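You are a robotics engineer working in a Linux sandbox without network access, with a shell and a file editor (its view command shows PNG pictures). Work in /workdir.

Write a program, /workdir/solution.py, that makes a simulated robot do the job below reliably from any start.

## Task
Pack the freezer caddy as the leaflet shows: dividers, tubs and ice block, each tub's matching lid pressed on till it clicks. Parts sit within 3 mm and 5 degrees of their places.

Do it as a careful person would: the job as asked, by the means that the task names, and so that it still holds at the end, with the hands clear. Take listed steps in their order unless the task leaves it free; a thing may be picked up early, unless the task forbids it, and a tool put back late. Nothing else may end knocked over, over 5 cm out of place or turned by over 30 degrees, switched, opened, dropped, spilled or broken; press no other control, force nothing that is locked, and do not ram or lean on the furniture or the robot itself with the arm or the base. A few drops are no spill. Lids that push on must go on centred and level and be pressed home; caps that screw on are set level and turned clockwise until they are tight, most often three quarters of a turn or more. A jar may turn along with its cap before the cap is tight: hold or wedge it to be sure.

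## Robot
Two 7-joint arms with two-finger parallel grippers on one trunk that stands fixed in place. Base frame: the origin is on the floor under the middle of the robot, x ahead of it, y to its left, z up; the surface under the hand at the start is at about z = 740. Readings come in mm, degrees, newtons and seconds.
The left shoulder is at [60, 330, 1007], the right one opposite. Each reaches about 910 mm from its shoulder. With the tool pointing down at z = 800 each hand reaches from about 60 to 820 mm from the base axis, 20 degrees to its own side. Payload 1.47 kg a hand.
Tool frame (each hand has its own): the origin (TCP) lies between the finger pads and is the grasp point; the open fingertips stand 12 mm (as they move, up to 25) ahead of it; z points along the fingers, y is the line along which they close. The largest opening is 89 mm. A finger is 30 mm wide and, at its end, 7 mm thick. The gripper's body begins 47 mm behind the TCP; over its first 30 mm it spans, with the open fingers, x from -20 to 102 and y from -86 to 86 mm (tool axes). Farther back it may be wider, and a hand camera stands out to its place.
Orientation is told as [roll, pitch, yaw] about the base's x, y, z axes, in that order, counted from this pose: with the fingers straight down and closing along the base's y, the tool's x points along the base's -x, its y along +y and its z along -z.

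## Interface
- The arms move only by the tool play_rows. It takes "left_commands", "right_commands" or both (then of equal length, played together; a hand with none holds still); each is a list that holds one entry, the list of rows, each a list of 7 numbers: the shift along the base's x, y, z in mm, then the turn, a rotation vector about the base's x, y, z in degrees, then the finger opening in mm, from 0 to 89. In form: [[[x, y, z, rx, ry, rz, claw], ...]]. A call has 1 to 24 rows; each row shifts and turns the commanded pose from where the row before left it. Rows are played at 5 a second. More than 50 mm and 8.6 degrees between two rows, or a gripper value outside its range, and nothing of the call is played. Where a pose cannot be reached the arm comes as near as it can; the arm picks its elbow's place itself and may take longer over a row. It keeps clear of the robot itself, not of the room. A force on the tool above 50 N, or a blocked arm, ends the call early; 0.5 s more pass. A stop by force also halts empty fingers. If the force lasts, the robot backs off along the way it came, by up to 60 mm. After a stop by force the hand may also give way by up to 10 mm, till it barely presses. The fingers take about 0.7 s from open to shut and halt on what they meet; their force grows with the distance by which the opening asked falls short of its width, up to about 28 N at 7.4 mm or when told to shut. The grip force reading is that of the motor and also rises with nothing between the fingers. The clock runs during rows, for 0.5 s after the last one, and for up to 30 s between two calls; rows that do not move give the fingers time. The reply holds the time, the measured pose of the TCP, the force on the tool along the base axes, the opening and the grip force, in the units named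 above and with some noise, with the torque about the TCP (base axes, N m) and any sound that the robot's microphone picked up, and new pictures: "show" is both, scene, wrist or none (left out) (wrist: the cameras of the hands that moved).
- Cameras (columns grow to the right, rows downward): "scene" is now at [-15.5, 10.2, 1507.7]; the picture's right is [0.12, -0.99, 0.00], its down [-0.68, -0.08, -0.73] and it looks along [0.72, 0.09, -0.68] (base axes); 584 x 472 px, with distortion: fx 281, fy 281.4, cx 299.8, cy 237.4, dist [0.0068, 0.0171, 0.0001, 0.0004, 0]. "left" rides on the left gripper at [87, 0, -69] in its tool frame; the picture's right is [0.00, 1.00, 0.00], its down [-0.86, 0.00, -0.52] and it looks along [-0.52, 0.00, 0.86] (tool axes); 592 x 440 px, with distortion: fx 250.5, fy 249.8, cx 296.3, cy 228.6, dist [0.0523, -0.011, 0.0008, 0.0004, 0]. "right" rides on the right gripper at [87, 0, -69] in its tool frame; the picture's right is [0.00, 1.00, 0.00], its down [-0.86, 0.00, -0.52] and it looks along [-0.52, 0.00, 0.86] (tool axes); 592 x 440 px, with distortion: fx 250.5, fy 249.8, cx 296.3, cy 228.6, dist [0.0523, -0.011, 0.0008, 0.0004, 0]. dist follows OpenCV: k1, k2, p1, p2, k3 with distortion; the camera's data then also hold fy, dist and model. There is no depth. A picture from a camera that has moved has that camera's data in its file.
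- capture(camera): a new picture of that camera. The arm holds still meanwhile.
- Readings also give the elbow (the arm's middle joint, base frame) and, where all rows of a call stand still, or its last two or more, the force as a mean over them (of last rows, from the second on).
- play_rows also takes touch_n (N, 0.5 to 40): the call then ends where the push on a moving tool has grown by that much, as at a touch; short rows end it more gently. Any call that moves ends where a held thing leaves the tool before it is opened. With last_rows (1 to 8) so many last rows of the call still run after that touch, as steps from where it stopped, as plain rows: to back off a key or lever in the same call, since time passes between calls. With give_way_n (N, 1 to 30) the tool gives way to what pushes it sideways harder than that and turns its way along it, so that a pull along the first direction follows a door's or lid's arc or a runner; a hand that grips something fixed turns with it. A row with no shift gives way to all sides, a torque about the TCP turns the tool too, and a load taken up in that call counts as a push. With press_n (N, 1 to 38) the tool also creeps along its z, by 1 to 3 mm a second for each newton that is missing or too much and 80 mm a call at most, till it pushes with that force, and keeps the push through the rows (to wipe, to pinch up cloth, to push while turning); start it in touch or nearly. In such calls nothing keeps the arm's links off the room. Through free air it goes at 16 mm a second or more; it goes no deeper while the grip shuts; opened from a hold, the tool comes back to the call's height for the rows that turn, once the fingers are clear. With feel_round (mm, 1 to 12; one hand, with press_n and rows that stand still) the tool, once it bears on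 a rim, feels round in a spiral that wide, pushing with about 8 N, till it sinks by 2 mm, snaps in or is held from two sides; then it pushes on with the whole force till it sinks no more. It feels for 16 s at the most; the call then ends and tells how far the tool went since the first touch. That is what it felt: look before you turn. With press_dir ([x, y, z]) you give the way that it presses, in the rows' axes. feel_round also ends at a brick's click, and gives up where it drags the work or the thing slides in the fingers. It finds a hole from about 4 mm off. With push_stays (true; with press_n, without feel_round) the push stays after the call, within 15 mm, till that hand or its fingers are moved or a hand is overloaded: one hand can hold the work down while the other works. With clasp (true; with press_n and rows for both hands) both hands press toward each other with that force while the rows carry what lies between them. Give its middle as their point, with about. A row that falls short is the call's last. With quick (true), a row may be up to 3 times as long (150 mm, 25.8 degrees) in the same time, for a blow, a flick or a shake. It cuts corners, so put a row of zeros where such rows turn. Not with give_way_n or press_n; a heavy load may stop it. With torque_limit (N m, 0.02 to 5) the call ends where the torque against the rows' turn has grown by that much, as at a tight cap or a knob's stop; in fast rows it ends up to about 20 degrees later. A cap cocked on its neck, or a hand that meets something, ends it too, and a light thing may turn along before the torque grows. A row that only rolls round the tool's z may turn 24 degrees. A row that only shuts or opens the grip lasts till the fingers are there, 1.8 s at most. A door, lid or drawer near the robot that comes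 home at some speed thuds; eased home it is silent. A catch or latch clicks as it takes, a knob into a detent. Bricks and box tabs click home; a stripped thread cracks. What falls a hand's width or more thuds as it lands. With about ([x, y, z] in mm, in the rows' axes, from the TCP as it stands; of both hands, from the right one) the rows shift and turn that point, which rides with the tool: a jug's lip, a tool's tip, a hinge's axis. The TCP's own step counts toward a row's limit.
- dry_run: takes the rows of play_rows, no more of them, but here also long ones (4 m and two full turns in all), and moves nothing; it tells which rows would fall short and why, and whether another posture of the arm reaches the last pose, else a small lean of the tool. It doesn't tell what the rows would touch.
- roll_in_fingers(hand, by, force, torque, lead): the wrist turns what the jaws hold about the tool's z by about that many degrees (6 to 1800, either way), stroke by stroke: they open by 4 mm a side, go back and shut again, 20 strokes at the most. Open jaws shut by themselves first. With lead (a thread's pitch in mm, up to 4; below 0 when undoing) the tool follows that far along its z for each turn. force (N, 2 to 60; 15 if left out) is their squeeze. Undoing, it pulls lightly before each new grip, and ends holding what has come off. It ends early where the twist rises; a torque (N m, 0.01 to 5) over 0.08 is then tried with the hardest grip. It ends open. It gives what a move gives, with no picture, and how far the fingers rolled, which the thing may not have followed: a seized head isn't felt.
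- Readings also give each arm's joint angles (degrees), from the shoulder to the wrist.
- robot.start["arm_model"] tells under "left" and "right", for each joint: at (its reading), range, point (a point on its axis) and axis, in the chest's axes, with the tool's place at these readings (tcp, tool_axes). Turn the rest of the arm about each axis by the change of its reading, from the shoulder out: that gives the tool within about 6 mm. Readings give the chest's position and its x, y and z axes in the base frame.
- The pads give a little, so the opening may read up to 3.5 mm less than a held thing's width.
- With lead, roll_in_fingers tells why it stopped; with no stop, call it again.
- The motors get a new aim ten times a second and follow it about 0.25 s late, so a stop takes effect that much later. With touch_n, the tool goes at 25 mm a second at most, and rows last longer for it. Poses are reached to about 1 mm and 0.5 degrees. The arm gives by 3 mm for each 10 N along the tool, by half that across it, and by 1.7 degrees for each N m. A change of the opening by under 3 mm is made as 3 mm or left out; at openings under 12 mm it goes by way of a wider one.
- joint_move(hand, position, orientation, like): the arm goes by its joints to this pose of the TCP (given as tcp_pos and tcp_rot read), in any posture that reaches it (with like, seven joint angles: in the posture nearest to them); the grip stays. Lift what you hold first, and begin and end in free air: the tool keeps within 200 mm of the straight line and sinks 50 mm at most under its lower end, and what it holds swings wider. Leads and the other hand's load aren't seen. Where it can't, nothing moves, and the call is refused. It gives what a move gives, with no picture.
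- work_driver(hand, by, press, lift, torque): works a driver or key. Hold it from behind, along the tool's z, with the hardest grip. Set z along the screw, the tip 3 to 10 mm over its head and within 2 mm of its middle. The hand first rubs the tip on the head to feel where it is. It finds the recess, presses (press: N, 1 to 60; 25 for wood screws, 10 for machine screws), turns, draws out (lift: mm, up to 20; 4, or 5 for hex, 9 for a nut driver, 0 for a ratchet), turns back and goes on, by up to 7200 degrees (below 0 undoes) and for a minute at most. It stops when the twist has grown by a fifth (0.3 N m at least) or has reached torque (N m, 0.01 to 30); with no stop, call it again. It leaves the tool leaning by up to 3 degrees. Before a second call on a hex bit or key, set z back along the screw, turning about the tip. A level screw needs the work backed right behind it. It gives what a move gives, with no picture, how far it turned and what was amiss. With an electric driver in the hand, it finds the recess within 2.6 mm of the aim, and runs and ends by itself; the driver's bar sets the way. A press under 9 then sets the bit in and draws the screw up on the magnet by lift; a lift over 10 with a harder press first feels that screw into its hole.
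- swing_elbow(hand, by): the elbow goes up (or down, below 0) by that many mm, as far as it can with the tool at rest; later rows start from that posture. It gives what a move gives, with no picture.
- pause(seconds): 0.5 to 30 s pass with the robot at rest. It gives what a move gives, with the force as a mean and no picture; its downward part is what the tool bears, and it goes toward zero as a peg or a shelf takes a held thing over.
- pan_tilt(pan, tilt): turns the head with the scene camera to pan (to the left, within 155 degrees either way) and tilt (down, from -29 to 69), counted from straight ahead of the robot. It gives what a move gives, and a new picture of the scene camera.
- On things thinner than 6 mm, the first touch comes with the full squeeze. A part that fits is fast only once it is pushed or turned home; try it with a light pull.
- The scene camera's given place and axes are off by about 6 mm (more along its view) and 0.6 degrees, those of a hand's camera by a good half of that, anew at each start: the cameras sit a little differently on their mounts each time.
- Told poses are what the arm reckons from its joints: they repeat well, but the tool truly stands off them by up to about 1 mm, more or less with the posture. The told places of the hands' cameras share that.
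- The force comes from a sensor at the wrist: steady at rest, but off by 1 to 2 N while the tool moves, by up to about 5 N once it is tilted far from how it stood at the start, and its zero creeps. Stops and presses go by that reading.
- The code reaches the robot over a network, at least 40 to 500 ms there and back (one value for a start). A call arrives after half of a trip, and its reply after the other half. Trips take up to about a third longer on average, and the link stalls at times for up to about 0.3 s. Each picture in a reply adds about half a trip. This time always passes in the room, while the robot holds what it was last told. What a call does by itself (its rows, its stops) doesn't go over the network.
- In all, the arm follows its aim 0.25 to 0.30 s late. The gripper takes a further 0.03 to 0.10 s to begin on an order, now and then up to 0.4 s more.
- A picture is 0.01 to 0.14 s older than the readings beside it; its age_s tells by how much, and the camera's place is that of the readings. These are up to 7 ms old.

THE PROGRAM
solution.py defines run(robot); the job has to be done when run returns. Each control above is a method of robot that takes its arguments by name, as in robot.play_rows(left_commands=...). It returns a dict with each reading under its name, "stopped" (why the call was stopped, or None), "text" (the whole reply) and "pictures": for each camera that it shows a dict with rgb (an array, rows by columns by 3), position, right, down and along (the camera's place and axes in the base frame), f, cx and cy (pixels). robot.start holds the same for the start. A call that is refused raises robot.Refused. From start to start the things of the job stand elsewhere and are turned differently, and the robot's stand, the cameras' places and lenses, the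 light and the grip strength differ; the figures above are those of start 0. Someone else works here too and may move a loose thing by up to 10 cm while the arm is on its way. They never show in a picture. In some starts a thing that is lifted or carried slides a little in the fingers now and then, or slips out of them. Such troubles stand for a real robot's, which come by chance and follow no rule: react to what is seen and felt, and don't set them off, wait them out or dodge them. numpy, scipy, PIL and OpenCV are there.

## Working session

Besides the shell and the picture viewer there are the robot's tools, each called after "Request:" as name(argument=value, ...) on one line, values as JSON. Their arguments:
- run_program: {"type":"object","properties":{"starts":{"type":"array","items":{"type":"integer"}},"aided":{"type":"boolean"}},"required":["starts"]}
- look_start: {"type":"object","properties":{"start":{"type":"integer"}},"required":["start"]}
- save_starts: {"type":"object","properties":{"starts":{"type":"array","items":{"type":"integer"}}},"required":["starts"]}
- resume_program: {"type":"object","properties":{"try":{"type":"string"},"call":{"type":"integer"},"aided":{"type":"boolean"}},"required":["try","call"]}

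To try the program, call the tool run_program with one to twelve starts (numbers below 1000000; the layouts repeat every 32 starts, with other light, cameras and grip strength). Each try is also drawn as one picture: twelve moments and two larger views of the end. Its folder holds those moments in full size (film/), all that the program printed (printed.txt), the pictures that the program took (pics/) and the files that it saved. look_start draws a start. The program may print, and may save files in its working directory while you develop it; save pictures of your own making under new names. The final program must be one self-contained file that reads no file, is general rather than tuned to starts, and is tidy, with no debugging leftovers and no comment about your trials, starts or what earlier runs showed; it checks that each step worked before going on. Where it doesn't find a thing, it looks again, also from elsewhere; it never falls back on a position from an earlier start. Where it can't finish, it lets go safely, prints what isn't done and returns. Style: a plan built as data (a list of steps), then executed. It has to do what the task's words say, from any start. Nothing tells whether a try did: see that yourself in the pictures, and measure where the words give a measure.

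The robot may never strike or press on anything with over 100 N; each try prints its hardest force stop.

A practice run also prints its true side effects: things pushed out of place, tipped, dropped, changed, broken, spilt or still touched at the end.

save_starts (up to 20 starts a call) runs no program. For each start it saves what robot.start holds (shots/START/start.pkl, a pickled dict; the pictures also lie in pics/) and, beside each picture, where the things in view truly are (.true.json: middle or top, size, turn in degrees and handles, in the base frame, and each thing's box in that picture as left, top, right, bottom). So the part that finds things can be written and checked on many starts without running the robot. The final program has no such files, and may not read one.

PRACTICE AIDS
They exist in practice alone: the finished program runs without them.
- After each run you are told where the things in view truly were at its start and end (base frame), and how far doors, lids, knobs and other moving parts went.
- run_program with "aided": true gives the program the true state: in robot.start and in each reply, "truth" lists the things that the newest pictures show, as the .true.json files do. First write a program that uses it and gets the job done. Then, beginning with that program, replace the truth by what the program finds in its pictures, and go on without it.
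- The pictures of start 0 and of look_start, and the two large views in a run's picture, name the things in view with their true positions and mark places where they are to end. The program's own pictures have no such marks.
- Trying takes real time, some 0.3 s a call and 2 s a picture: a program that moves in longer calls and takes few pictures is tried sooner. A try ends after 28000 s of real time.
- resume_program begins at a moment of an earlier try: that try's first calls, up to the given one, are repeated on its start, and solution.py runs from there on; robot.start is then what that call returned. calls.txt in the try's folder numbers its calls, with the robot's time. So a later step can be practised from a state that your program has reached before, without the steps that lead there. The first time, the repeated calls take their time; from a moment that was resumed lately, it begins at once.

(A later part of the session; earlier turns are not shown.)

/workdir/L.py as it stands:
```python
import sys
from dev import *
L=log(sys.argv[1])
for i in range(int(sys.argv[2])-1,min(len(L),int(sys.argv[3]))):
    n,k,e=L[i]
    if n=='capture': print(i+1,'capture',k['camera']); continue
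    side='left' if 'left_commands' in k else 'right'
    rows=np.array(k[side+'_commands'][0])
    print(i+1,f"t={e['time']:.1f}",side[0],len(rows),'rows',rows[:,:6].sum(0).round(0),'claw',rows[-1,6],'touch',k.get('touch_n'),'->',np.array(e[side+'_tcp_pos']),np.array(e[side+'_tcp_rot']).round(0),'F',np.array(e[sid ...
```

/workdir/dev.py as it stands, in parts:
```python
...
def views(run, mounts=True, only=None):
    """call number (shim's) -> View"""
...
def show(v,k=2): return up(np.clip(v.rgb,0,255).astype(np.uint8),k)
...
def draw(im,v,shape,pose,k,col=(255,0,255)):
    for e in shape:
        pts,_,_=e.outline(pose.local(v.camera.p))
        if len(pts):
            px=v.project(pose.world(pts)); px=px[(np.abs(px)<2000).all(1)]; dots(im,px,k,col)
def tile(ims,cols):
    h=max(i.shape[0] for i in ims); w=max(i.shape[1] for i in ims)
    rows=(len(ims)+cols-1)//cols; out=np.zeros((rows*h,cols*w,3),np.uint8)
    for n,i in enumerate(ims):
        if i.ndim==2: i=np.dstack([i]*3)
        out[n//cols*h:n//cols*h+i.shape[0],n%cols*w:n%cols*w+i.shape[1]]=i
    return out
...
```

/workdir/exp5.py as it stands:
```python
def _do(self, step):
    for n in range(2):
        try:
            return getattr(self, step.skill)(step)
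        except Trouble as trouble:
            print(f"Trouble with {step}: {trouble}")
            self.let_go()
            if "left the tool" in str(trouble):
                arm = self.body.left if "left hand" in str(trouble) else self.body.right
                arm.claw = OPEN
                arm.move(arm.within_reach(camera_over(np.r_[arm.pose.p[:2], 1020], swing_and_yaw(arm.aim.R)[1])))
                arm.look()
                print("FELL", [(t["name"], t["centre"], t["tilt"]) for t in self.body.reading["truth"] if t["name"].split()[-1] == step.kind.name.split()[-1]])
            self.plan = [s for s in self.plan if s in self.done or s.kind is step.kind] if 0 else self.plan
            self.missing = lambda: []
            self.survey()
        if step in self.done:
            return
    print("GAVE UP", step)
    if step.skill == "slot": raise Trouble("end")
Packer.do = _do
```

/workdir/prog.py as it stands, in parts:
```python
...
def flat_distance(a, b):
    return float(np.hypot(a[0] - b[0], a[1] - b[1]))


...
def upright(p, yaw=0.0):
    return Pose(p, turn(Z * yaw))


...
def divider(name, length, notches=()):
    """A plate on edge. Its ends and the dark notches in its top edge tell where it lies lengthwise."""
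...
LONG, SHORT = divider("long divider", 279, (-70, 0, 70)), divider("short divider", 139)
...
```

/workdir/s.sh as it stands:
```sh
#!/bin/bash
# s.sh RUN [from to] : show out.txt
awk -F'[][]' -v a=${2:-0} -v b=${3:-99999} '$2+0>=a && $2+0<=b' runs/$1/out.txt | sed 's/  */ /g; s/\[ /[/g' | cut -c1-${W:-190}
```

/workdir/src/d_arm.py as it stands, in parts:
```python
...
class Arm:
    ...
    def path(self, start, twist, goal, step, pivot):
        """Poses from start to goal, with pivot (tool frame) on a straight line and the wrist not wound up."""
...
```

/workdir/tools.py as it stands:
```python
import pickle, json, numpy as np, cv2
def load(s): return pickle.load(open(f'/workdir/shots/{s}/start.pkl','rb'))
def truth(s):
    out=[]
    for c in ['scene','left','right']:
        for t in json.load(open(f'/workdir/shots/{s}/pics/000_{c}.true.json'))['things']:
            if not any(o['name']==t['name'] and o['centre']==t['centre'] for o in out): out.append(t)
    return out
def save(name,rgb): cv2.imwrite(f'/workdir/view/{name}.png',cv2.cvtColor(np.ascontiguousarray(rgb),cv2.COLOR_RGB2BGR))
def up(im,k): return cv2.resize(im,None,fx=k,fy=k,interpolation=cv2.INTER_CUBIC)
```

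Request:
run_program(starts=[6,7,9,10,11,12,14,15,16,17,18,19], aided=true)

```text
start 6: the program ran to its end; ended at 333 s after 191 calls; force stops 0; side effects: none; picture: runs/018_start6/film.png
truly, at the start (base frame, mm): freezer caddy middle [519.0, 46.0, 758.0], turned -100.0 degrees; long divider middle [735.0, 36.0, 762.0], turned -91.0 degrees; short divider middle [665.0, 115.0, 762.0], turned -91.0 degrees; short divider middle [662.0, -41.0, 762.0], turned -91.0 degrees; short divider middle [698.0, -42.0, 762.0], turned -91.0 degrees; frozen tomato tub middle [616.0, 353.0, 772.0], turned -89.0 degrees; frozen tomato tub middle [521.0, 443.0, 772.0], turned -89.0 degrees; frozen tomato tub middle [727.0, 286.0, 772.0], turned -54.0 degrees; frozen broth tub middle [523.0, 352.0, 772.0], turned -89.0 degrees; frozen spinach tub middle [617.0, 262.0, 772.0], turned -89.0 degrees; frozen spinach tub middle [707.0, 395.0, 772.0], turned 143.0 degrees; frozen broth tub middle [614.0, 444.0, 772.0], turned -89.0 degrees; ice block middle [524.0, 261.0, 776.0], turned -89.0 degrees; tub lid middle [483.0, -364.0, 750.0], turned -91.0 degrees; tub lid middle [579.0, -184.0, 750.0], turned -91.0 degrees; tub lid middle [683.0, -183.0, 750.0], turned -134.0 degrees
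truly, at the end (base frame, mm): freezer caddy middle [523.0, 45.0, 758.0], turned -100.0 degrees; long divider middle [523.0, 45.0, 762.0], turned -100.0 degrees; short divider middle [523.0, 45.0, 762.0], turned -10.0 degrees; short divider middle [535.0, 113.0, 762.0], turned -10.0 degrees; short divider middle [699.0, -44.0, 762.0], turned -91.0 degrees; frozen tomato tub middle [616.0, 353.0, 772.0], turned -89.0 degrees; frozen tomato tub middle [521.0, 443.0, 772.0], turned -89.0 degrees; frozen tomato tub middle [727.0, 286.0, 772.0], turned -54.0 degrees; frozen broth tub middle [523.0, 352.0, 772.0], turned -89.0 degrees; frozen spinach tub middle [617.0, 262.0, 772.0], turned -89.0 degrees; frozen spinach tub middle [707.0, 395.0, 772.0], turned 143.0 degrees; frozen broth tub middle [614.0, 444.0, 772.0], turned -89.0 degrees; ice block middle [524.0, 261.0, 776.0], turned -89.0 degrees; tub lid middle [483.0, -364.0, 750.0], turned -91.0 degrees; tub lid middle [579.0, -184.0, 750.0], turned -91.0 degrees; tub lid middle [683.0, -183.0, 750.0], turned -134.0 degrees
                    ~~~^^^^^^^^^^^^
  File "solution.py", line 1228, in _do
    if step.skill == "slot": raise Trouble("end")
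                             ^^^^^^^^^^^^^^^^^^^^
<run_path>.Trouble: end

[121] Trouble with the short divider at 0, 0 mm from the caddy's middle: the short divider is not seen in its place
[167] Trouble with the short divider at 0, 0 mm from the caddy's middle: the short divider does not go into its place

start 7: the program ran to its end; ended at 847 s after 513 calls; force stops 0; side effects: none; picture: runs/018_start7/film.png
truly, at the start (base frame, mm): freezer caddy middle [489.0, 5.0, 758.0], turned -81.0 degrees; long divider middle [740.0, 4.0, 762.0], turned -94.0 degrees; short divider middle [673.0, 87.0, 762.0], turned -94.0 degrees; short divider middle [663.0, -69.0, 762.0], turned -94.0 degrees; short divider middle [699.0, -71.0, 762.0], turned -94.0 degrees; frozen tomato tub middle [684.0, 336.0, 772.0], turned 109.0 degrees; frozen tomato tub middle [516.0, 412.0, 772.0], turned -89.0 degrees; frozen tomato tub middle [727.0, 239.0, 772.0], turned -62.0 degrees; frozen broth tub middle [575.0, 334.0, 772.0], turned 65.0 degrees; frozen spinach tub middle [612.0, 232.0, 772.0], turned -89.0 degrees; frozen spinach tub middle [702.0, 415.0, 772.0], turned -89.0 degrees; frozen broth tub middle [609.0, 414.0, 772.0], turned -89.0 degrees; ice block middle [515.0, 255.0, 776.0], turned -177.0 degrees; tub lid middle [508.0, -409.0, 750.0], turned -95.0 degrees; tub lid middle [617.0, -236.0, 750.0], turned -95.0 degrees; tub lid middle [697.0, -293.0, 750.0], turned 121.0 degrees
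truly, at the end (base frame, mm): freezer caddy middle [490.0, 6.0, 758.0], turned -81.0 degrees; long divider middle [490.0, 6.0, 762.0], turned -81.0 degrees; short divider middle [501.0, -63.0, 762.0], turned -171.0 degrees; short divider middle [480.0, 75.0, 762.0], turned -171.0 degrees; short divider middle [491.0, 6.0, 762.0], turned -171.0 degrees; frozen tomato tub middle [507.0, 115.0, 772.0], turned -11.0 degrees; frozen tomato tub middle [519.0, 46.0, 772.0], turned 156.0 degrees; frozen tomato tub middle [531.0, -25.0, 772.0], turned -158.0 degrees; frozen broth tub middle [541.0, -94.0, 772.0], turned -41.0 degrees; frozen spinach tub middle [450.0, 34.0, 772.0], turned -113.0 degrees; frozen spinach tub middle [441.0, 104.0, 772.0], turned -129.0 degrees; frozen broth tub middle [461.0, -36.0, 772.0], turned -137.0 degrees; ice block middle [473.0, -105.0, 776.0], turned 98.0 degrees; tub lid middle [531.0, -25.0, 798.0], turned 35.0 degrees; tub lid middle [519.0, 46.0, 798.0], turned -96.0 degrees; tub lid middle [507.0, 115.0, 798.0], turned 172.0 degrees
[96] Trouble with the short divider at 0, 0 mm from the caddy's middle: the short divider is not where it was
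[401]    SLID

start 9: the program ran to its end; ended at 278 s after 162 calls; force stops 0; side effects: none; picture: runs/018_start9/film.png
truly, at the start (base frame, mm): freezer caddy middle [553.0, 100.0, 758.0], turned -89.0 degrees; long divider middle [746.0, 100.0, 762.0], turned -90.0 degrees; short divider middle [674.0, 178.0, 762.0], turned -90.0 degrees; short divider middle [674.0, 22.0, 762.0], turned -90.0 degrees; short divider middle [710.0, 22.0, 762.0], turned -90.0 degrees; frozen tomato tub middle [613.0, 442.0, 772.0], turned -89.0 degrees; frozen tomato tub middle [518.0, 531.0, 772.0], turned -89.0 degrees; frozen tomato tub middle [662.0, 348.0, 772.0], turned 158.0 degrees; frozen broth tub middle [520.0, 440.0, 772.0], turned -89.0 degrees; frozen spinach tub middle [695.0, 461.0, 772.0], turned -80.0 degrees; frozen spinach tub middle [682.0, 546.0, 772.0], turned 179.0 degrees; frozen broth tub middle [611.0, 533.0, 772.0], turned -89.0 degrees; ice block middle [561.0, 356.0, 776.0], turned 73.0 degrees; tub lid middle [496.0, -314.0, 750.0], turned -94.0 degrees; tub lid middle [584.0, -142.0, 750.0], turned 175.0 degrees; tub lid middle [700.0, -196.0, 750.0], turned 11.0 degrees
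truly, at the end (base frame, mm): freezer caddy middle [554.0, 100.0, 758.0], turned -89.0 degrees; long divider middle [554.0, 100.0, 762.0], turned -89.0 degrees; short divider middle [554.0, 99.0, 762.0], turned 1.0 degrees; short divider middle [554.0, 169.0, 762.0], turned 1.0 degrees; short divider middle [686.0, 55.0, 756.0], turned -97.0 degrees; frozen tomato tub middle [613.0, 442.0, 772.0], turned -89.0 degrees; frozen tomato tub middle [518.0, 531.0, 772.0], turned -89.0 degrees; frozen tomato tub middle [662.0, 348.0, 772.0], turned 158.0 degrees; frozen broth tub middle [520.0, 440.0, 772.0], turned -89.0 degrees; frozen spinach tub middle [695.0, 461.0, 772.0], turned -80.0 degrees; frozen spinach tub middle [682.0, 546.0, 772.0], turned 179.0 degrees; frozen broth tub middle [611.0, 533.0, 772.0], turned -89.0 degrees; ice block middle [561.0, 356.0, 776.0], turned 73.0 degrees; tub lid middle [496.0, -314.0, 750.0], turned -94.0 degrees; tub lid middle [584.0, -142.0, 750.0], turned 175.0 degrees; tub lid middle [700.0, -196.0, 750.0], turned 11.0 degrees
                    ~~~^^^^^^^^^^^^
  File "solution.py", line 1228, in _do
    if step.skill == "slot": raise Trouble("end")
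                             ^^^^^^^^^^^^^^^^^^^^
<run_path>.Trouble: end

[122] Trouble with the short divider at 70, 0 mm from the caddy's middle: the left arm was stopped in row 5 (left hand): the held 
[144] Trouble with the short divider at 70, 0 mm from the caddy's middle: no short divider was found

start 10: the program ran to its end; ended at 289 s after 170 calls; force stops 0; side effects: none; picture: runs/018_start10/film.png
truly, at the start (base frame, mm): freezer caddy middle [519.0, 154.0, 758.0], turned -88.0 degrees; long divider middle [735.0, 134.0, 762.0], turned -92.0 degrees; short divider middle [666.0, 215.0, 762.0], turned -92.0 degrees; short divider middle [659.0, 59.0, 762.0], turned -92.0 degrees; short divider middle [695.0, 57.0, 762.0], turned -92.0 degrees; frozen tomato tub middle [610.0, 462.0, 772.0], turned -90.0 degrees; frozen tomato tub middle [501.0, 562.0, 772.0], turned -124.0 degrees; frozen tomato tub middle [703.0, 371.0, 772.0], turned -90.0 degrees; frozen broth tub middle [517.0, 462.0, 772.0], turned -90.0 degrees; frozen spinach tub middle [610.0, 371.0, 772.0], turned -90.0 degrees; frozen spinach tub middle [687.0, 464.0, 772.0], turned 8.0 degrees; frozen broth tub middle [648.0, 553.0, 772.0], turned 112.0 degrees; ice block middle [517.0, 371.0, 776.0], turned -90.0 degrees; tub lid middle [580.0, -275.0, 750.0], turned -82.0 degrees; tub lid middle [592.0, -86.0, 750.0], turned -87.0 degrees; tub lid middle [681.0, -87.0, 750.0], turned -43.0 degrees
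truly, at the end (base frame, mm): freezer caddy middle [520.0, 154.0, 758.0], turned -88.0 degrees; long divider middle [520.0, 154.0, 762.0], turned -88.0 degrees; short divider middle [523.0, 83.0, 762.0], turned 2.0 degrees; short divider middle [518.0, 223.0, 762.0], turned 2.0 degrees; short divider middle [520.0, 154.0, 762.0], turned 2.0 degrees; frozen tomato tub middle [610.0, 462.0, 772.0], turned -90.0 degrees; frozen tomato tub middle [501.0, 562.0, 772.0], turned -124.0 degrees; frozen tomato tub middle [703.0, 371.0, 772.0], turned -90.0 degrees; frozen broth tub middle [517.0, 462.0, 772.0], turned -90.0 degrees; frozen spinach tub middle [610.0, 371.0, 772.0], turned -90.0 degrees; frozen spinach tub middle [687.0, 464.0, 772.0], turned 8.0 degrees; frozen broth tub middle [648.0, 553.0, 772.0], turned 112.0 degrees; ice block middle [517.0, 371.0, 776.0], turned -90.0 degrees; tub lid middle [580.0, -275.0, 750.0], turned -82.0 degrees; tub lid middle [592.0, -86.0, 750.0], turned -87.0 degrees; tub lid middle [681.0, -87.0, 750.0], turned -43.0 degrees
                    ~~~^^^^^^^^^^^^
  File "solution.py", line 1228, in _do
    if step.skill == "slot": raise Trouble("end")
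                             ^^^^^^^^^^^^^^^^^^^^
<run_path>.Trouble: end

[133] Trouble with the short divider at 70, 0 mm from the caddy's middle: the short divider is not seen in its place
[152] Trouble with the short divider at 70, 0 mm from the caddy's middle: no short divider was found

start 11: the program ran to its end; ended at 878 s after 478 calls; force stops 0; side effects: none; picture: runs/018_start11/film.png
truly, at the start (base frame, mm): freezer caddy middle [524.0, 111.0, 758.0], turned 175.0 degrees; long divider middle [794.0, 41.0, 762.0], turned -89.0 degrees; short divider middle [720.0, 117.0, 762.0], turned -89.0 degrees; short divider middle [724.0, -39.0, 762.0], turned -89.0 degrees; short divider middle [760.0, -38.0, 762.0], turned -89.0 degrees; frozen tomato tub middle [658.0, 354.0, 772.0], turned -91.0 degrees; frozen tomato tub middle [566.0, 447.0, 772.0], turned -91.0 degrees; frozen tomato tub middle [758.0, 290.0, 772.0], turned -40.0 degrees; frozen broth tub middle [565.0, 356.0, 772.0], turned -91.0 degrees; frozen spinach tub middle [651.0, 283.0, 772.0], turned -93.0 degrees; frozen spinach tub middle [762.0, 379.0, 772.0], turned 36.0 degrees; frozen broth tub middle [659.0, 445.0, 772.0], turned -91.0 degrees; ice block middle [563.0, 265.0, 776.0], turned -91.0 degrees; tub lid middle [547.0, -366.0, 750.0], turned -87.0 degrees; tub lid middle [631.0, -180.0, 750.0], turned -87.0 degrees; tub lid middle [717.0, -225.0, 750.0], turned 14.0 degrees
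truly, at the end (base frame, mm): freezer caddy middle [525.0, 111.0, 758.0], turned 175.0 degrees; long divider middle [524.0, 111.0, 762.0], turned -5.0 degrees; short divider middle [454.0, 117.0, 762.0], turned -95.0 degrees; short divider middle [525.0, 112.0, 762.0], turned -95.0 degrees; short divider middle [594.0, 105.0, 762.0], turned -95.0 degrees; frozen tomato tub middle [563.0, 142.0, 772.0], turned -155.0 degrees; frozen tomato tub middle [493.0, 148.0, 772.0], turned -136.0 degrees; frozen tomato tub middle [423.0, 153.0, 772.0], turned -86.0 degrees; frozen broth tub middle [557.0, 74.0, 772.0], turned -146.0 degrees; frozen spinach tub middle [417.0, 85.0, 772.0], turned -42.0 degrees; frozen spinach tub middle [488.0, 78.0, 772.0], turned -19.0 degrees; frozen broth tub middle [631.0, 136.0, 772.0], turned -131.0 degrees; ice block middle [627.0, 68.0, 776.0], turned -95.0 degrees; tub lid middle [563.0, 142.0, 798.0], turned -112.0 degrees; tub lid middle [494.0, 148.0, 799.0], turned -122.0 degrees; tub lid middle [423.0, 153.0, 798.0], turned 45.0 degrees

start 12: the program ran to its end; ended at 870 s after 477 calls; force stops 0; side effects: none; picture: runs/018_start12/film.png
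truly, at the start (base frame, mm): freezer caddy middle [529.0, -62.0, 758.0], turned 155.0 degrees; long divider middle [796.0, -50.0, 762.0], turned -90.0 degrees; short divider middle [724.0, 28.0, 762.0], turned -90.0 degrees; short divider middle [724.0, -128.0, 762.0], turned -90.0 degrees; short divider middle [760.0, -128.0, 762.0], turned -90.0 degrees; frozen tomato tub middle [653.0, 268.0, 772.0], turned -91.0 degrees; frozen tomato tub middle [555.0, 371.0, 772.0], turned -105.0 degrees; frozen tomato tub middle [740.0, 220.0, 772.0], turned 154.0 degrees; frozen broth tub middle [560.0, 270.0, 772.0], turned -91.0 degrees; frozen spinach tub middle [651.0, 177.0, 772.0], turned -91.0 degrees; frozen spinach tub middle [757.0, 313.0, 772.0], turned -49.0 degrees; frozen broth tub middle [655.0, 359.0, 772.0], turned -91.0 degrees; ice block middle [548.0, 189.0, 776.0], turned -3.0 degrees; tub lid middle [570.0, -456.0, 750.0], turned -90.0 degrees; tub lid middle [747.0, -267.0, 750.0], turned -132.0 degrees; tub lid middle [757.0, -367.0, 750.0], turned -90.0 degrees
truly, at the end (base frame, mm): freezer caddy middle [529.0, -61.0, 758.0], turned 155.0 degrees; long divider middle [529.0, -61.0, 762.0], turned 155.0 degrees; short divider middle [529.0, -62.0, 762.0], turned -115.0 degrees; short divider middle [466.0, -31.0, 762.0], turned -115.0 degrees; short divider middle [593.0, -91.0, 762.0], turned -115.0 degrees; frozen tomato tub middle [513.0, -15.0, 772.0], turned -136.0 degrees; frozen tomato tub middle [575.0, -45.0, 772.0], turned -161.0 degrees; frozen tomato tub middle [449.0, 15.0, 772.0], turned 93.0 degrees; frozen broth tub middle [547.0, -107.0, 772.0], turned -156.0 degrees; frozen spinach tub middle [420.0, -48.0, 772.0],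 turned -52.0 degrees; frozen spinach tub middle [481.0, -79.0, 772.0], turned -117.0 degrees; frozen broth tub middle [638.0, -74.0, 772.0], turned -146.0 degrees; ice block middle [608.0, -138.0, 776.0], turned -26.0 degrees; tub lid middle [575.0, -45.0, 798.0], turned -137.0 degrees; tub lid middle [513.0, -15.0, 798.0], turned 166.0 degrees; tub lid middle [449.0, 15.0, 798.0], turned -66.0 degrees

start 14: the program ran to its end; ended at 747 s after 480 calls; force stops 0; side effects: none; picture: runs/018_start14/film.png
truly, at the start (base frame, mm): freezer caddy middle [479.0, 111.0, 758.0], turned 169.0 degrees; long divider middle [746.0, 100.0, 762.0], turned -90.0 degrees; short divider middle [674.0, 178.0, 762.0], turned -90.0 degrees; short divider middle [674.0, 22.0, 762.0], turned -90.0 degrees; short divider middle [710.0, 22.0, 762.0], turned -90.0 degrees; frozen tomato tub middle [686.0, 423.0, 772.0], turned 153.0 degrees; frozen tomato tub middle [530.0, 533.0, 772.0], turned -153.0 degrees; frozen tomato tub middle [710.0, 333.0, 772.0], turned -91.0 degrees; frozen broth tub middle [521.0, 436.0, 772.0], turned 15.0 degrees; frozen spinach tub middle [618.0, 335.0, 772.0], turned -91.0 degrees; frozen spinach tub middle [715.0, 515.0, 772.0], turned -91.0 degrees; frozen broth tub middle [612.0, 522.0, 772.0], turned -12.0 degrees; ice block middle [525.0, 337.0, 776.0], turned -91.0 degrees; tub lid middle [517.0, -330.0, 750.0], turned -85.0 degrees; tub lid middle [595.0, -141.0, 750.0], turned -85.0 degrees; tub lid middle [689.0, -139.0, 750.0], turned 81.0 degrees
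truly, at the end (base frame, mm): freezer caddy middle [480.0, 112.0, 758.0], turned 169.0 degrees; long divider middle [480.0, 112.0, 762.0], turned -11.0 degrees; short divider middle [549.0, 99.0, 762.0], turned -101.0 degrees; short divider middle [411.0, 126.0, 762.0], turned -101.0 degrees; short divider middle [480.0, 112.0, 762.0], turned -101.0 degrees; frozen tomato tub middle [454.0, 154.0, 772.0], turned 107.0 degrees; frozen tomato tub middle [523.0, 140.0, 772.0], turned 146.0 degrees; frozen tomato tub middle [383.0, 166.0, 772.0], turned -148.0 degrees; frozen broth tub middle [508.0, 70.0, 772.0], turned -56.0 degrees; frozen spinach tub middle [369.0, 97.0, 772.0], turned -54.0 degrees; frozen spinach tub middle [441.0, 84.0, 772.0], turned -160.0 degrees; frozen broth tub middle [589.0, 126.0, 772.0], turned -69.0 degrees; ice block middle [578.0, 57.0, 776.0], turned -101.0 degrees; tub lid middle [523.0, 140.0, 799.0], turned -61.0 degrees; tub lid middle [383.0, 166.0, 798.0], turned -126.0 degrees; tub lid middle [454.0, 154.0, 798.0], turned 97.0 degrees

start 15: the program ran to its end; ended at 1243 s after 589 calls; force stops 0; side effects: none; picture: runs/018_start15/film.png
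truly, at the start (base frame, mm): freezer caddy middle [563.0, -15.0, 758.0], turned -101.0 degrees; long divider middle [796.0, 0.0, 762.0], turned -90.0 degrees; short divider middle [724.0, 78.0, 762.0], turned -90.0 degrees; short divider middle [724.0, -78.0, 762.0], turned -90.0 degrees; short divider middle [760.0, -78.0, 762.0], turned -90.0 degrees; frozen tomato tub middle [660.0, 312.0, 772.0], turned -90.0 degrees; frozen tomato tub middle [550.0, 382.0, 772.0], turned 173.0 degrees; frozen tomato tub middle [747.0, 293.0, 772.0], turned -82.0 degrees; frozen broth tub middle [567.0, 312.0, 772.0], turned -90.0 degrees; frozen spinach tub middle [660.0, 221.0, 772.0], turned -90.0 degrees; frozen spinach tub middle [770.0, 382.0, 772.0], turned 28.0 degrees; frozen broth tub middle [660.0, 403.0, 772.0], turned -90.0 degrees; ice block middle [555.0, 231.0, 776.0], turned 108.0 degrees; tub lid middle [535.0, -415.0, 750.0], turned 66.0 degrees; tub lid middle [646.0, -251.0, 750.0], turned -95.0 degrees; tub lid middle [737.0, -297.0, 750.0], turned 134.0 degrees
truly, at the end (base frame, mm): freezer caddy middle [563.0, -14.0, 758.0], turned -101.0 degrees; long divider middle [564.0, -14.0, 762.0], turned -101.0 degrees; short divider middle [577.0, 54.0, 762.0], turned -11.0 degrees; short divider middle [564.0, -14.0, 762.0], turned 169.0 degrees; short divider middle [550.0, -83.0, 762.0], turned 169.0 degrees; frozen tomato tub middle [619.0, 82.0, 772.0], turned -124.0 degrees; frozen tomato tub middle [591.0, -56.0, 772.0], turned 79.0 degrees; frozen tomato tub middle [604.0, 12.0, 772.0], turned 158.0 degrees; frozen broth tub middle [522.0, -43.0, 772.0], turned -105.0 degrees; frozen spinach tub middle [548.0, 94.0, 772.0], turned -136.0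 degrees; frozen spinach tub middle [537.0, 26.0, 772.0], turned -22.0 degrees; frozen broth tub middle [577.0, -124.0, 772.0], turned 139.0 degrees; ice block middle [510.0, -112.0, 776.0], turned 79.0 degrees; tub lid middle [535.0, -415.0, 750.0], turned 66.0 degrees; tub lid middle [591.0, -56.0, 798.0], turned -111.0 degrees; tub lid middle [604.0, 12.0, 798.0], turned 162.0 degrees
[212] Trouble with the red lid at -105, 35 mm from the caddy's middle: the right arm fell short by 27 mm and 0 degrees
[252] Trouble with the red lid at -105, 35 mm from the caddy's middle: the right arm fell short by 27 mm and 0 degrees
[452] Trouble with the green lid at -105, -35 mm from the caddy's middle: the right arm fell short by 24 mm and 0 degrees

start 16: the program ran to its end; ended at 344 s after 182 calls; force stops 0; side effects: none; picture: runs/018_start16/film.png
truly, at the start (base frame, mm): freezer caddy middle [553.0, 2.0, 758.0], turned -87.0 degrees; long divider middle [794.0, -14.0, 762.0], turned -91.0 degrees; short divider middle [723.0, 66.0, 762.0], turned -91.0 degrees; short divider middle [720.0, -90.0, 762.0], turned -91.0 degrees; short divider middle [756.0, -91.0, 762.0], turned -91.0 degrees; frozen tomato tub middle [723.0, 305.0, 772.0], turned -79.0 degrees; frozen tomato tub middle [561.0, 396.0, 772.0], turned -91.0 degrees; frozen tomato tub middle [746.0, 212.0, 772.0], turned -91.0 degrees; frozen broth tub middle [626.0, 313.0, 772.0], turned -4.0 degrees; frozen spinach tub middle [653.0, 213.0, 772.0], turned -91.0 degrees; frozen spinach tub middle [747.0, 394.0, 772.0], turned -91.0 degrees; frozen broth tub middle [661.0, 385.0, 772.0], turned -168.0 degrees; ice block middle [572.0, 234.0, 776.0], turned -84.0 degrees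; tub lid middle [539.0, -428.0, 750.0], turned -92.0 degrees; tub lid middle [640.0, -250.0, 750.0], turned -92.0 degrees; tub lid middle [748.0, -289.0, 750.0], turned -127.0 degrees
truly, at the end (base frame, mm): freezer caddy middle [553.0, 1.0, 758.0], turned -87.0 degrees; long divider middle [553.0, 2.0, 762.0], turned -87.0 degrees; short divider middle [553.0, 1.0, 762.0], turned 3.0 degrees; short divider middle [549.0, 72.0, 762.0], turned -177.0 degrees; short divider middle [757.0, -91.0, 762.0], turned -91.0 degrees; frozen tomato tub middle [723.0, 305.0, 772.0], turned -79.0 degrees; frozen tomato tub middle [561.0, 396.0, 772.0], turned -91.0 degrees; frozen tomato tub middle [746.0, 212.0, 772.0], turned -91.0 degrees; frozen broth tub middle [626.0, 313.0, 772.0], turned -4.0 degrees; frozen spinach tub middle [653.0, 213.0, 772.0], turned -91.0 degrees; frozen spinach tub middle [747.0, 394.0, 772.0], turned -91.0 degrees; frozen broth tub middle [661.0, 385.0, 772.0], turned -168.0 degrees; ice block middle [572.0, 234.0, 776.0], turned -84.0 degrees; tub lid middle [539.0, -428.0, 750.0], turned -92.0 degrees; tub lid middle [640.0, -250.0, 750.0], turned -92.0 degrees; tub lid middle [748.0, -289.0, 750.0], turned -127.0 degrees
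                    ~~~^^^^^^^^^^^^
  File "solution.py", line 1228, in _do
    if step.skill == "slot": raise Trouble("end")
                             ^^^^^^^^^^^^^^^^^^^^
<run_path>.Trouble: end

[112] Trouble with the short divider at 0, 0 mm from the caddy's middle: the short divider is not seen in its place
[157] Trouble with the short divider at 0, 0 mm from the caddy's middle: the short divider does not go into its place

start 17: the program ran to its end; ended at 323 s after 169 calls; force stops 0; side effects: none; picture: runs/018_start17/film.png
truly, at the start (base frame, mm): freezer caddy middle [522.0, 104.0, 758.0], turned -87.0 degrees; long divider middle [746.0, 100.0, 762.0], turned -90.0 degrees; short divider middle [674.0, 178.0, 762.0], turned -90.0 degrees; short divider middle [674.0, 22.0, 762.0], turned -90.0 degrees; short divider middle [710.0, 22.0, 762.0], turned -90.0 degrees; frozen tomato tub middle [604.0, 408.0, 772.0], turned -89.0 degrees; frozen tomato tub middle [506.0, 508.0, 772.0], turned -165.0 degrees; frozen tomato tub middle [708.0, 383.0, 772.0], turned -104.0 degrees; frozen broth tub middle [513.0, 418.0, 772.0], turned -165.0 degrees; frozen spinach tub middle [606.0, 317.0, 772.0], turned -89.0 degrees; frozen spinach tub middle [712.0, 500.0, 772.0], turned -108.0 degrees; frozen broth tub middle [603.0, 499.0, 772.0], turned -89.0 degrees; ice block middle [513.0, 316.0, 776.0], turned -89.0 degrees; tub lid middle [517.0, -263.0, 750.0], turned -11.0 degrees; tub lid middle [582.0, -157.0, 750.0], turned -80.0 degrees; tub lid middle [602.0, -248.0, 750.0], turned 4.0 degrees
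truly, at the end (base frame, mm): freezer caddy middle [424.0, 98.0, 758.0], turned -60.0 degrees; long divider middle [605.0, 7.0, 780.0], turned -171.0 degrees; short divider middle [674.0, 178.0, 762.0], turned -90.0 degrees; short divider middle [676.0, 22.0, 801.0], turned -90.0 degrees; short divider middle [710.0, 22.0, 762.0], turned -90.0 degrees; frozen tomato tub middle [604.0, 408.0, 772.0], turned -89.0 degrees; frozen tomato tub middle [506.0, 508.0, 772.0], turned -165.0 degrees; frozen tomato tub middle [708.0, 383.0, 772.0], turned -104.0 degrees; frozen broth tub middle [513.0, 418.0, 772.0], turned -165.0 degrees; frozen spinach tub middle [606.0, 317.0, 772.0], turned -89.0 degrees; frozen spinach tub middle [712.0, 500.0, 772.0], turned -108.0 degrees; frozen broth tub middle [603.0, 499.0, 772.0], turned -89.0 degrees; ice block middle [513.0, 316.0, 776.0], turned -89.0 degrees; tub lid middle [517.0, -263.0, 750.0], turned -11.0 degrees; tub lid middle [582.0, -157.0, 750.0], turned -80.0 degrees; tub lid middle [602.0, -248.0, 750.0], turned 4.0 degrees
                    ~~~^^^^^^^^^^^^
  File "solution.py", line 1228, in _do
    if step.skill == "slot": raise Trouble("end")
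                             ^^^^^^^^^^^^^^^^^^^^
<run_path>.Trouble: end

[64] Trouble with the long divider at 0, 0 mm from the caddy's middle: the long divider is not where it was
[110]    SLID
[124] Trouble with the short divider at -70, 0 mm from the caddy's middle: the caddy is not where it was
[151] Trouble with the short divider at -70, 0 mm from the caddy's middle: the short divider is not where it was

start 18: the program ran to its end; ended at 281 s after 152 calls; force stops 0; side effects: none; picture: runs/018_start18/film.png
truly, at the start (base frame, mm): freezer caddy middle [571.0, -9.0, 758.0], turned -101.0 degrees; long divider middle [782.0, -9.0, 762.0], turned -91.0 degrees; short divider middle [712.0, 71.0, 762.0], turned -91.0 degrees; short divider middle [708.0, -85.0, 762.0], turned -91.0 degrees; short divider middle [744.0, -86.0, 762.0], turned -91.0 degrees; frozen tomato tub middle [694.0, 299.0, 772.0], turned 106.0 degrees; frozen tomato tub middle [564.0, 398.0, 772.0], turned -88.0 degrees; frozen tomato tub middle [755.0, 221.0, 772.0], turned -88.0 degrees; frozen broth tub middle [543.0, 311.0, 772.0], turned 108.0 degrees; frozen spinach tub middle [662.0, 219.0, 772.0], turned -88.0 degrees; frozen spinach tub middle [750.0, 403.0, 772.0], turned -88.0 degrees; frozen broth tub middle [655.0, 380.0, 772.0], turned 30.0 degrees; ice block middle [569.0, 216.0, 776.0], turned -88.0 degrees; tub lid middle [529.0, -423.0, 750.0], turned -91.0 degrees; tub lid middle [625.0, -242.0, 750.0], turned -91.0 degrees; tub lid middle [723.0, -238.0, 750.0], turned 103.0 degrees
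truly, at the end (base frame, mm): freezer caddy middle [563.0, -6.0, 758.0], turned -99.0 degrees; long divider middle [563.0, -6.0, 762.0], turned -99.0 degrees; short divider middle [711.0, 71.0, 762.0], turned -92.0 degrees; short divider middle [707.0, -85.0, 762.0], turned -92.0 degrees; short divider middle [743.0, -86.0, 762.0], turned -92.0 degrees; frozen tomato tub middle [694.0, 299.0, 772.0], turned 106.0 degrees; frozen tomato tub middle [564.0, 398.0, 772.0], turned -88.0 degrees; frozen tomato tub middle [755.0, 221.0, 772.0], turned -88.0 degrees; frozen broth tub middle [543.0, 311.0, 772.0], turned 108.0 degrees; frozen spinach tub middle [662.0, 219.0, 772.0], turned -88.0 degrees; frozen spinach tub middle [750.0, 403.0, 772.0], turned -88.0 degrees; frozen broth tub middle [655.0, 380.0, 772.0], turned 30.0 degrees; ice block middle [569.0, 216.0, 776.0], turned -88.0 degrees; tub lid middle [529.0, -423.0, 750.0], turned -91.0 degrees; tub lid middle [625.0, -242.0, 750.0], turned -91.0 degrees; tub lid middle [723.0, -238.0, 750.0], turned 103.0 degrees
                    ~~~^^^^^^^^^^^^
  File "solution.py", line 1228, in _do
    if step.skill == "slot": raise Trouble("end")
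                             ^^^^^^^^^^^^^^^^^^^^
<run_path>.Trouble: end

[88]    SLID
[104] Trouble with the short divider at -70, 0 mm from the caddy's middle: the short divider does not go into its place
[134] Trouble with the short divider at -70, 0 mm from the caddy's middle: the short divider is not where it was

start 19: the program ran to its end; ended at 986 s after 594 calls; force stops 0; side effects: none; picture: runs/018_start19/film.png
truly, at the start (base frame, mm): freezer caddy middle [523.0, 11.0, 758.0], turned 173.0 degrees; long divider middle [791.0, 4.0, 762.0], turned -92.0 degrees; short divider middle [721.0, 84.0, 762.0], turned -92.0 degrees; short divider middle [716.0, -72.0, 762.0], turned -92.0 degrees; short divider middle [752.0, -73.0, 762.0], turned -92.0 degrees; frozen tomato tub middle [696.0, 346.0, 772.0], turned -120.0 degrees; frozen tomato tub middle [567.0, 429.0, 772.0], turned -92.0 degrees; frozen tomato tub middle [746.0, 240.0, 772.0], turned -92.0 degrees; frozen broth tub middle [579.0, 349.0, 772.0], turned 70.0 degrees; frozen spinach tub middle [653.0, 243.0, 772.0], turned -92.0 degrees; frozen spinach tub middle [753.0, 422.0, 772.0], turned -92.0 degrees; frozen broth tub middle [678.0, 441.0, 772.0], turned -33.0 degrees; ice block middle [576.0, 256.0, 776.0], turned -55.0 degrees; tub lid middle [549.0, -408.0, 750.0], turned -91.0 degrees; tub lid middle [645.0, -228.0, 750.0], turned -91.0 degrees; tub lid middle [755.0, -230.0, 750.0], turned -62.0 degrees
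truly, at the end (base frame, mm): freezer caddy middle [522.0, 7.0, 758.0], turned 172.0 degrees; long divider middle [522.0, 6.0, 762.0], turned 172.0 degrees; short divider middle [522.0, 6.0, 762.0], turned -98.0 degrees; short divider middle [453.0, 16.0, 762.0], turned -98.0 degrees; short divider middle [591.0, -3.0, 762.0], turned -98.0 degrees; frozen tomato tub middle [561.0, 36.0, 772.0], turned -157.0 degrees; frozen tomato tub middle [491.0, 45.0, 772.0], turned -135.0 degrees; frozen tomato tub middle [423.0, 55.0, 772.0], turned -137.0 degrees; frozen broth tub middle [551.0, -34.0, 772.0], turned 17.0 degrees; frozen spinach tub middle [481.0, -24.0, 772.0], turned -144.0 degrees; frozen spinach tub middle [414.0, -15.0, 772.0], turned -60.0 degrees; frozen broth tub middle [631.0, 27.0, 772.0], turned -77.0 degrees; ice block middle [621.0, -43.0, 776.0], turned -97.0 degrees; tub lid middle [561.0, 37.0, 799.0], turned -14.0 degrees; tub lid middle [423.0, 55.0, 798.0], turned -105.0 degrees; tub lid middle [491.0, 45.0, 798.0], turned -29.0 degrees
[61] Trouble with the long divider at 0, 0 mm from the caddy's middle: the long divider is not where it was
[212]    SLID
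[214]    SLID
[401] Trouble with the spinach tub at -35, -35 mm from the caddy's middle: the spinach tub is not where it was
```

```bash
cd /workdir
./s.sh 018_start17 57 152 | cut -c1-170; python3 slides.py 018_start{6,7,9,10,11,12,14,15,16,17,18,19} | grep -v "broth tub\|carries" | grep -v " 1 short" | cut -c1-200
```

```text
[58] survey [522.73 103.71 740. ] -86.63106958004249 19 2 [] [('tomato tub', 604, 408), ('tomato tub', 708, 382), ('red lid', 582, -156), ('red lid', 600, -249), ('green 
[58] STEP 0 the long divider at 0, 0 mm from the caddy's middle
[59] take left cost 0.8 at [747.01 100.25 744. ] tilt [0. 10. 0.] 90.07886316949546
[61] spot [0.01 0.46 -1.06 -0.05] 0.95 149
[64] spot [0.53 0.62 -1.28 -0.06] 0.48 46
[64] Trouble with the long divider at 0, 0 mm from the caddy's middle: the long divider is not where it was
[82] survey [522.78 103.6 740. ] -86.60861678152452 19 2 [] [('tomato tub', 604, 407), ('tomato tub', 708, 382), ('red lid', 582, -156), ('red lid', 601, -249), ('yellow 
[83] take left cost 0.8 at [746.27 98.62 744. ] tilt [-0. 20. 0.] 90.01842765539338
[85] spot [1.96 -0.31 -1.43 -0.03] 0.98 222
[88] spot [-0.28 0.6 -3.18 0.08] 0.8 101
[89] gripped 4.0 25.1 [-0.7 0.4 -0.4] [-0.09 -0.06 0.36]
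[93] in hand [0.45 -1.12 -0.55 0. 0. -0.22] 0.75 83 slid [0.69 -0.95 -4.43 0. -0.67 -0.17] 0.83 [3.57 2.1 ]
[93] caddy [-0.77 0.03 -1.77 0.01] 0.98 321 [0.15 0.07 0.05]
[95] in hand [-0.34 0.01 -0.63 0. 0. 0.1 ] 0.83 91 slid [-0.6 0.13 -4.46 0. 0.04 0.14] 0.91 [3.06 2.01]
[96] lowered [0.32 -0.59 0. ] [-0.1 -0.01 -0.02] [-0.4 0.2 1.5]
[100] caddy [-0. -0.06 -1.82 0.01] 0.99 327 [0.11 0.07 0.05]
[100] OFF [0.64 0.03 -2.06 -0.05] 0.9 165
[100] STEP 1 the short divider at -70, 0 mm from the caddy's middle
[100] take left cost 0.4 at [674.14 20.87 744. ] tilt [0. 10. 0.] 89.89316043639991
[102] spot [2.26 -0.45 -0.97 0.09] 1.0 123
[105] spot [0.06 0.22 -1.31 -0.01] 0.71 64
[106] gripped 4.0 25.9 [-0.5 0. -0.2] [-0. -0.14 0.77]
[110] in hand [-0.56 0.01 -0.58 0. 0. -0. ] 0.76 39 slid [-3.74 0.35 -3.22 0. -6.87 -0.05] 0.92 [0.48 2.5 ]
[110] SLID
[110] caddy [0.61 -0.4 -1.24 0.02] 0.97 361 [0.1 0.06 0.04]
[112] in hand [0.16 0.21 -0.03 0. 0. 0.01] 0.93 50 slid [-1.69 0.18 0.09 0. -3.09 -0.14] 0.96 [0.41 2.67]
[113] lowered [1.03 0.17 14.37] [-0.34 -0.65 -0.21] [0.7 0.3 0.3]
[116] in hand [-0.56 -0.03 0.01 0. 0. -0.06] 0.95 53 slid [-1.48 -0.02 0.01 0. -1.65 -0.11] 0.98 [0.32 2.52]
[116] caddy [-0.65 -0.84 -1.35 0.41] 0.98 363 [0.1 0.06 0.04]
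[118] in hand [0.3 0.19 -0.09 0. 0. 0.03] 0.96 51 slid [-1.71 0.2 0.07 0. -3.31 -0.11] 0.96 [0.48 2.67]
[119] lowered [0.06 -0.09 12.87] [-0.08 -0.14 -0.06] [0.1 -0.5 -1.3]
[122] in hand [-0.31 -0.03 0.15 0. 0. -0.12] 0.95 53 slid [-3.76 0.04 0.69 0. -5.66 -0.35] 0.96 [0.59 2.79]
[122] caddy [-1.14 5.7 0.01 -0.92] 0.08 28 [1.23 0.26 0.11]
[124] Trouble with the short divider at -70, 0 mm from the caddy's middle: the caddy is not where it was
[145] survey [425.11 98.77 740. ] -60.2381200187527 16 2 [] [('tomato tub', 506, 507), ('tomato tub', 604, 407), ('tomato tub', 708, 382), ('red lid', 582, -156), ('red l
[146] take left cost 0.5 at [674.93 177.86 744. ] tilt [-0. 10. 0.] 90.08740475724389
[148] spot [1.32 0.41 -1.25 -0.11] 1.0 123
[151] spot [0.02 0.14 -1.33 0.02] 0.54 49
[151] Trouble with the short divider at -70, 0 mm from the caddy's middle: the short divider is not where it was
018_start9 4 short divider 119 [] LOST after 4.5 s
018_start11 4 short divider 119 [(123, 1, 1, 0, 0, 4), (125, 0, 0, 1, 0, 4)] 
018_start11 12 tub lid 287 [(291, 99, -146, -27, 0, 0), (293, 171, -146, -14, 0, 0)] 
018_start12 4 short divider 116 [(120, 0, -2, 1, 0, 2), (122, 0, -2, 0, 0, 2)] 
018_start12 12 short divider 290 [(294, -319, 8, -76, 0, 0), (296, -246, 8, -63, 0, 0)] 
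018_start12 16 short divider 373 [(377, -229, 315, -78, 0, 0), (379, -173, 315, -63, 0, 1)] 
018_start12 17 short divider 395 [(399, 77, 85, -78, 0, 1), (401, 134, 83, -65, 0, 1)] 
018_start14 3 short divider 106 [(110, 0, 3, -1, 0, 0), (112, 0, 2, -1, 0, 0)] 
018_start14 10 tub lid 241 [(245, 0, 2, 1, 0, 0), (247, 0, 2, 1, 0, 0), (251, 0, 1, 0, 5, 0), (253, 0, 2, 1, 5, 0)] 
018_start14 12 short divider 300 [(304, 209, 233, -79, 0, 1), (306, 217, 279, -64, 0, 0)] 
018_start15 4 short divider 118 [(122, -2, 1, 1, 0, 2), (124, -2, 1, 1, 0, 2)] 
018_start15 13 tub lid 348 [(352, -148, -117, -28, 0, 0), (354, -92, -117, -14, 0, 0), (358, 122, 124, -76, 0, 0), (360, -93, -118, -15, 0, 0)] 
018_start15 18 tub lid 446 [(451, -111, 75, -27, 0, 1)] 
018_start15 19 tub lid 485 [(489, -109, 75, -28, 0, 0), (491, -55, 74, -14, 0, 0)] 
018_start15 21 tub lid 547 [(551, -139, -42, -29, 0, 0), (553, -82, -41, -16, 0, 0)] 
018_start16 4 short divider 137 [(141, -1, 1, 0, 0, 2), (143, -1, 1, 0, 0, 2), (147, -1, 0, 0, 0, 2), (149, -1, 1, 0, 0, 2)] 
018_start19 3 short divider 125 [(129, 0, 0, -3, 4, 0), (131, 1, 1, -3, 4, 0), (135, 0, 1, -1, 0, 0), (137, 0, 1, -3, 3, 0)] 
018_start19 4 short divider 155 [(159, 0, 1, 0, 0, 2), (161, 0, 1, 1, 0, 2)] 
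018_start19 7 frozen tomato tub 208 [(212, 3, 0, -6, 3, 0), (214, 2, 0, -5, 5, 2)] 
018_start19 14 short divider 344 [(348, 140, 230, -77, 0, 0), (350, 196, 230, -63, 0, 0)] 
018_start19 16 frozen spinach tub 385 [(389, 0, -1, -3, 1, 1), (391, 0, 0, -3, 1, 1)] 
```

View /workdir/runs/018_start17/film.png

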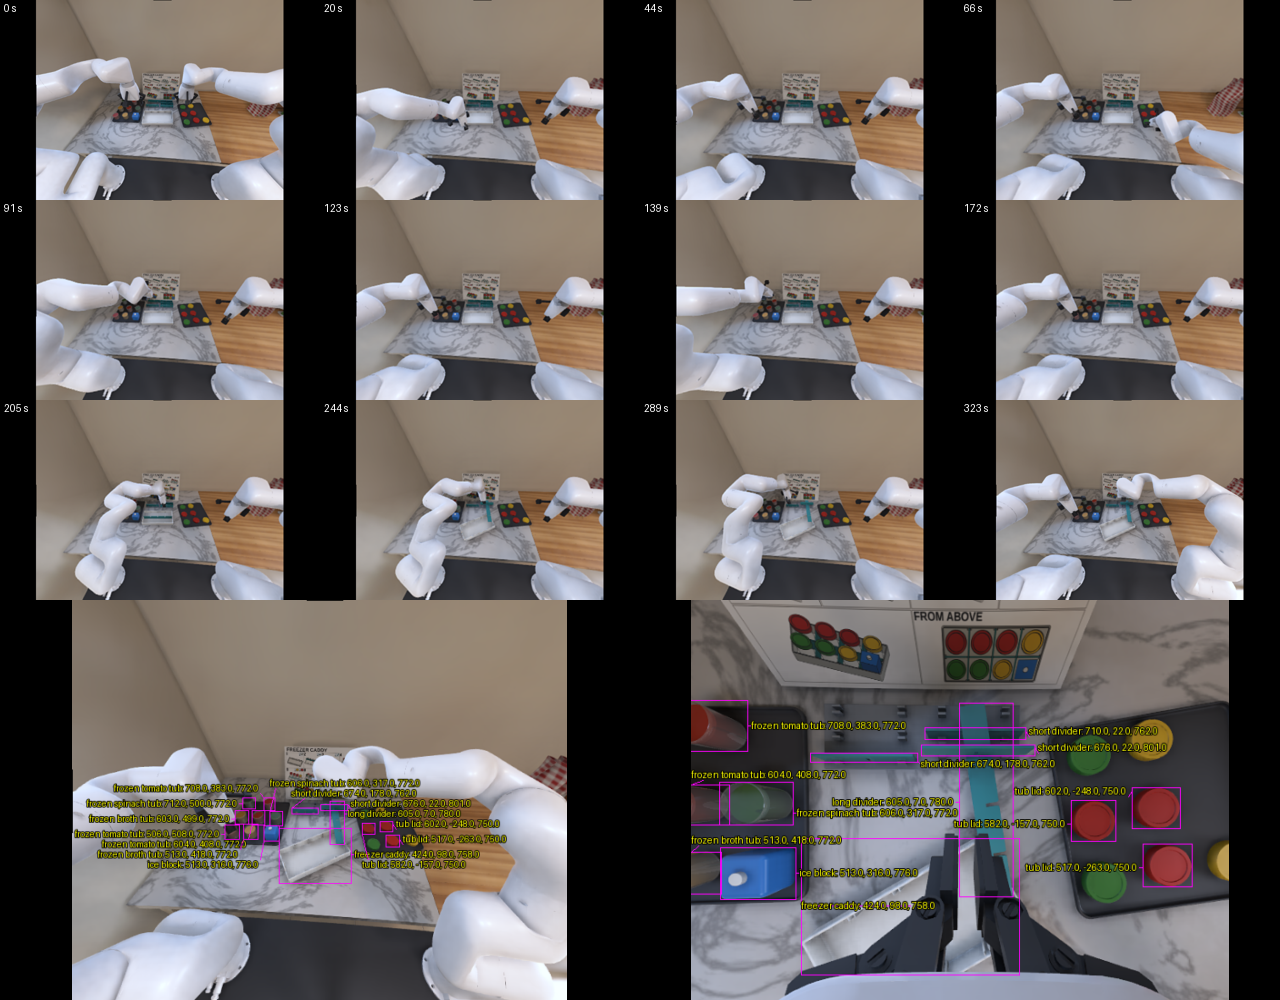

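```bash
cd /workdir && ./s.sh 018_start15 200 212 | cut -c1-150; python3 L.py 018_start15 211 212 | cut -c1-200; for a in "6 114 121" "10 126 133" "16 105 112" "7 92 96"; do set -- $a; ./s.sh 018_start$1 $2 $3 | grep -a "OFF\|spot\|caddy \["; done; cat > /tmp/a.py <<'E'
import sys; sys.path.insert(0,'/workdir')
from dev import *
ims=[]
for s,r in ((6,range(116,122)),(16,range(107,113)),(7,[96]),(17,[64])):
    V=views(f'018_start{s}',only=r)
    for n,v in list(V.items())[-2:]:
        im=show(v,1)
        ts=[t for t in v.truth if 'divider' in t['name']]
        t=min(ts,key=lambda t:flat_distance(t['centre'],v.tool.p)+(0 if ('long' in t['name'])==(s==17) else 999)) if s in(7,17) else min([t for t in ts if 'short' in t['name']],key=lambda t:flat_distance(t['centre'],[t for t in v.truth if 'caddy' in t['name']][0]['centre']))
        draw(im,v,(LONG if s==17 else SHORT).shape,upright((*t['centre'][:2],744),t['yaw']),1)
        ims.append(im)
save('a',cv2.resize(tile(ims,3),None,fx=.85,fy=.85))
E
python3 /tmp/a.py
```

```text
[200] take right cost 0.3 at [738.28 -293.73 744. ] tilt [-0. 5. 0.] -175.00000000000003
[202] spot [-0.81 0.09 -1.04 0. ] 1.0 64
[205] spot [0.36 -0.13 -0.75 0. ] 0.94 62
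[206] gripped 59.7 28.1 [0.3 0. -0.2] [-0.26 -0.29 0.39]
[210] elbow right [310.1, -305.9, 1166.8] [309.9, -306.1, 1166.0] [0. -0.2 -0.4] None
[211] in hand [-1.19 -0.16 -0.49 0. 0. -0. ] 0.98 48 slid [-0.58 -0.2 -1.8 0. -1.79 0.01] 0.98 [0.63 1. ]
[211] caddy [-1.92 -1.14 -1.24 0.09] 0.92 221 [0.08 0.06 0.04]
[211] tub [0.19 1.17 -2.11] 1.0 64
[212] Trouble with the red lid at -105, 35 mm from the caddy's middle: the right arm fell short by 27 mm and 0 degrees
211 capture right
212 t=469.1 r 6 rows [ 51.  36. -13.  -0.  -0.   0.] claw 48.0 touch None -> [598.8  68.3 844.6] [   0.    5. -146.] F [ 0.4  0.  -0.4] gap 59.7 27.8  
[119] caddy [0.19 0.98 -1.9 -0.08] 0.83 302 [0.11 0.06 0.04]
[119] OFF [-0.52 0.62 -0.68 0.05] 0.42 38
[121] caddy [0.41 0.41 -2.09 0. ] 0.91 342 [0.17 0.08 0.06]
[121] OFF [-1.01 1.02 0.05 0.02] 0.49 44
[131] caddy [0.2 0.15 -1.79 0.01] 0.77 287 [0.1 0.06 0.04]
[131] OFF [0.53 -0.09 -0.79 0.13] 0.49 44
[133] caddy [0.15 0.26 -1.65 0.03] 0.9 328 [0.13 0.08 0.05]
[133] OFF [0.68 0.36 -0.38 0.07] 0.53 48
[110] caddy [0.18 0.4 -0.83 -0.03] 0.81 299 [0.12 0.06 0.04]
[110] OFF [0.6 0.29 -0.73 -0.14] 0.51 46
[112] caddy [-0.31 0.08 -1.43 0.02] 0.98 368 [0.16 0.08 0.05]
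[112] OFF [0.67 0.18 -0.5 -0.08] 0.5 45
[93] spot [-0.64 4.09 -0.93 -0.74] 1.0 123
[96] spot [-0. -0.44 -0.65 -0.08] 0.55 78
```

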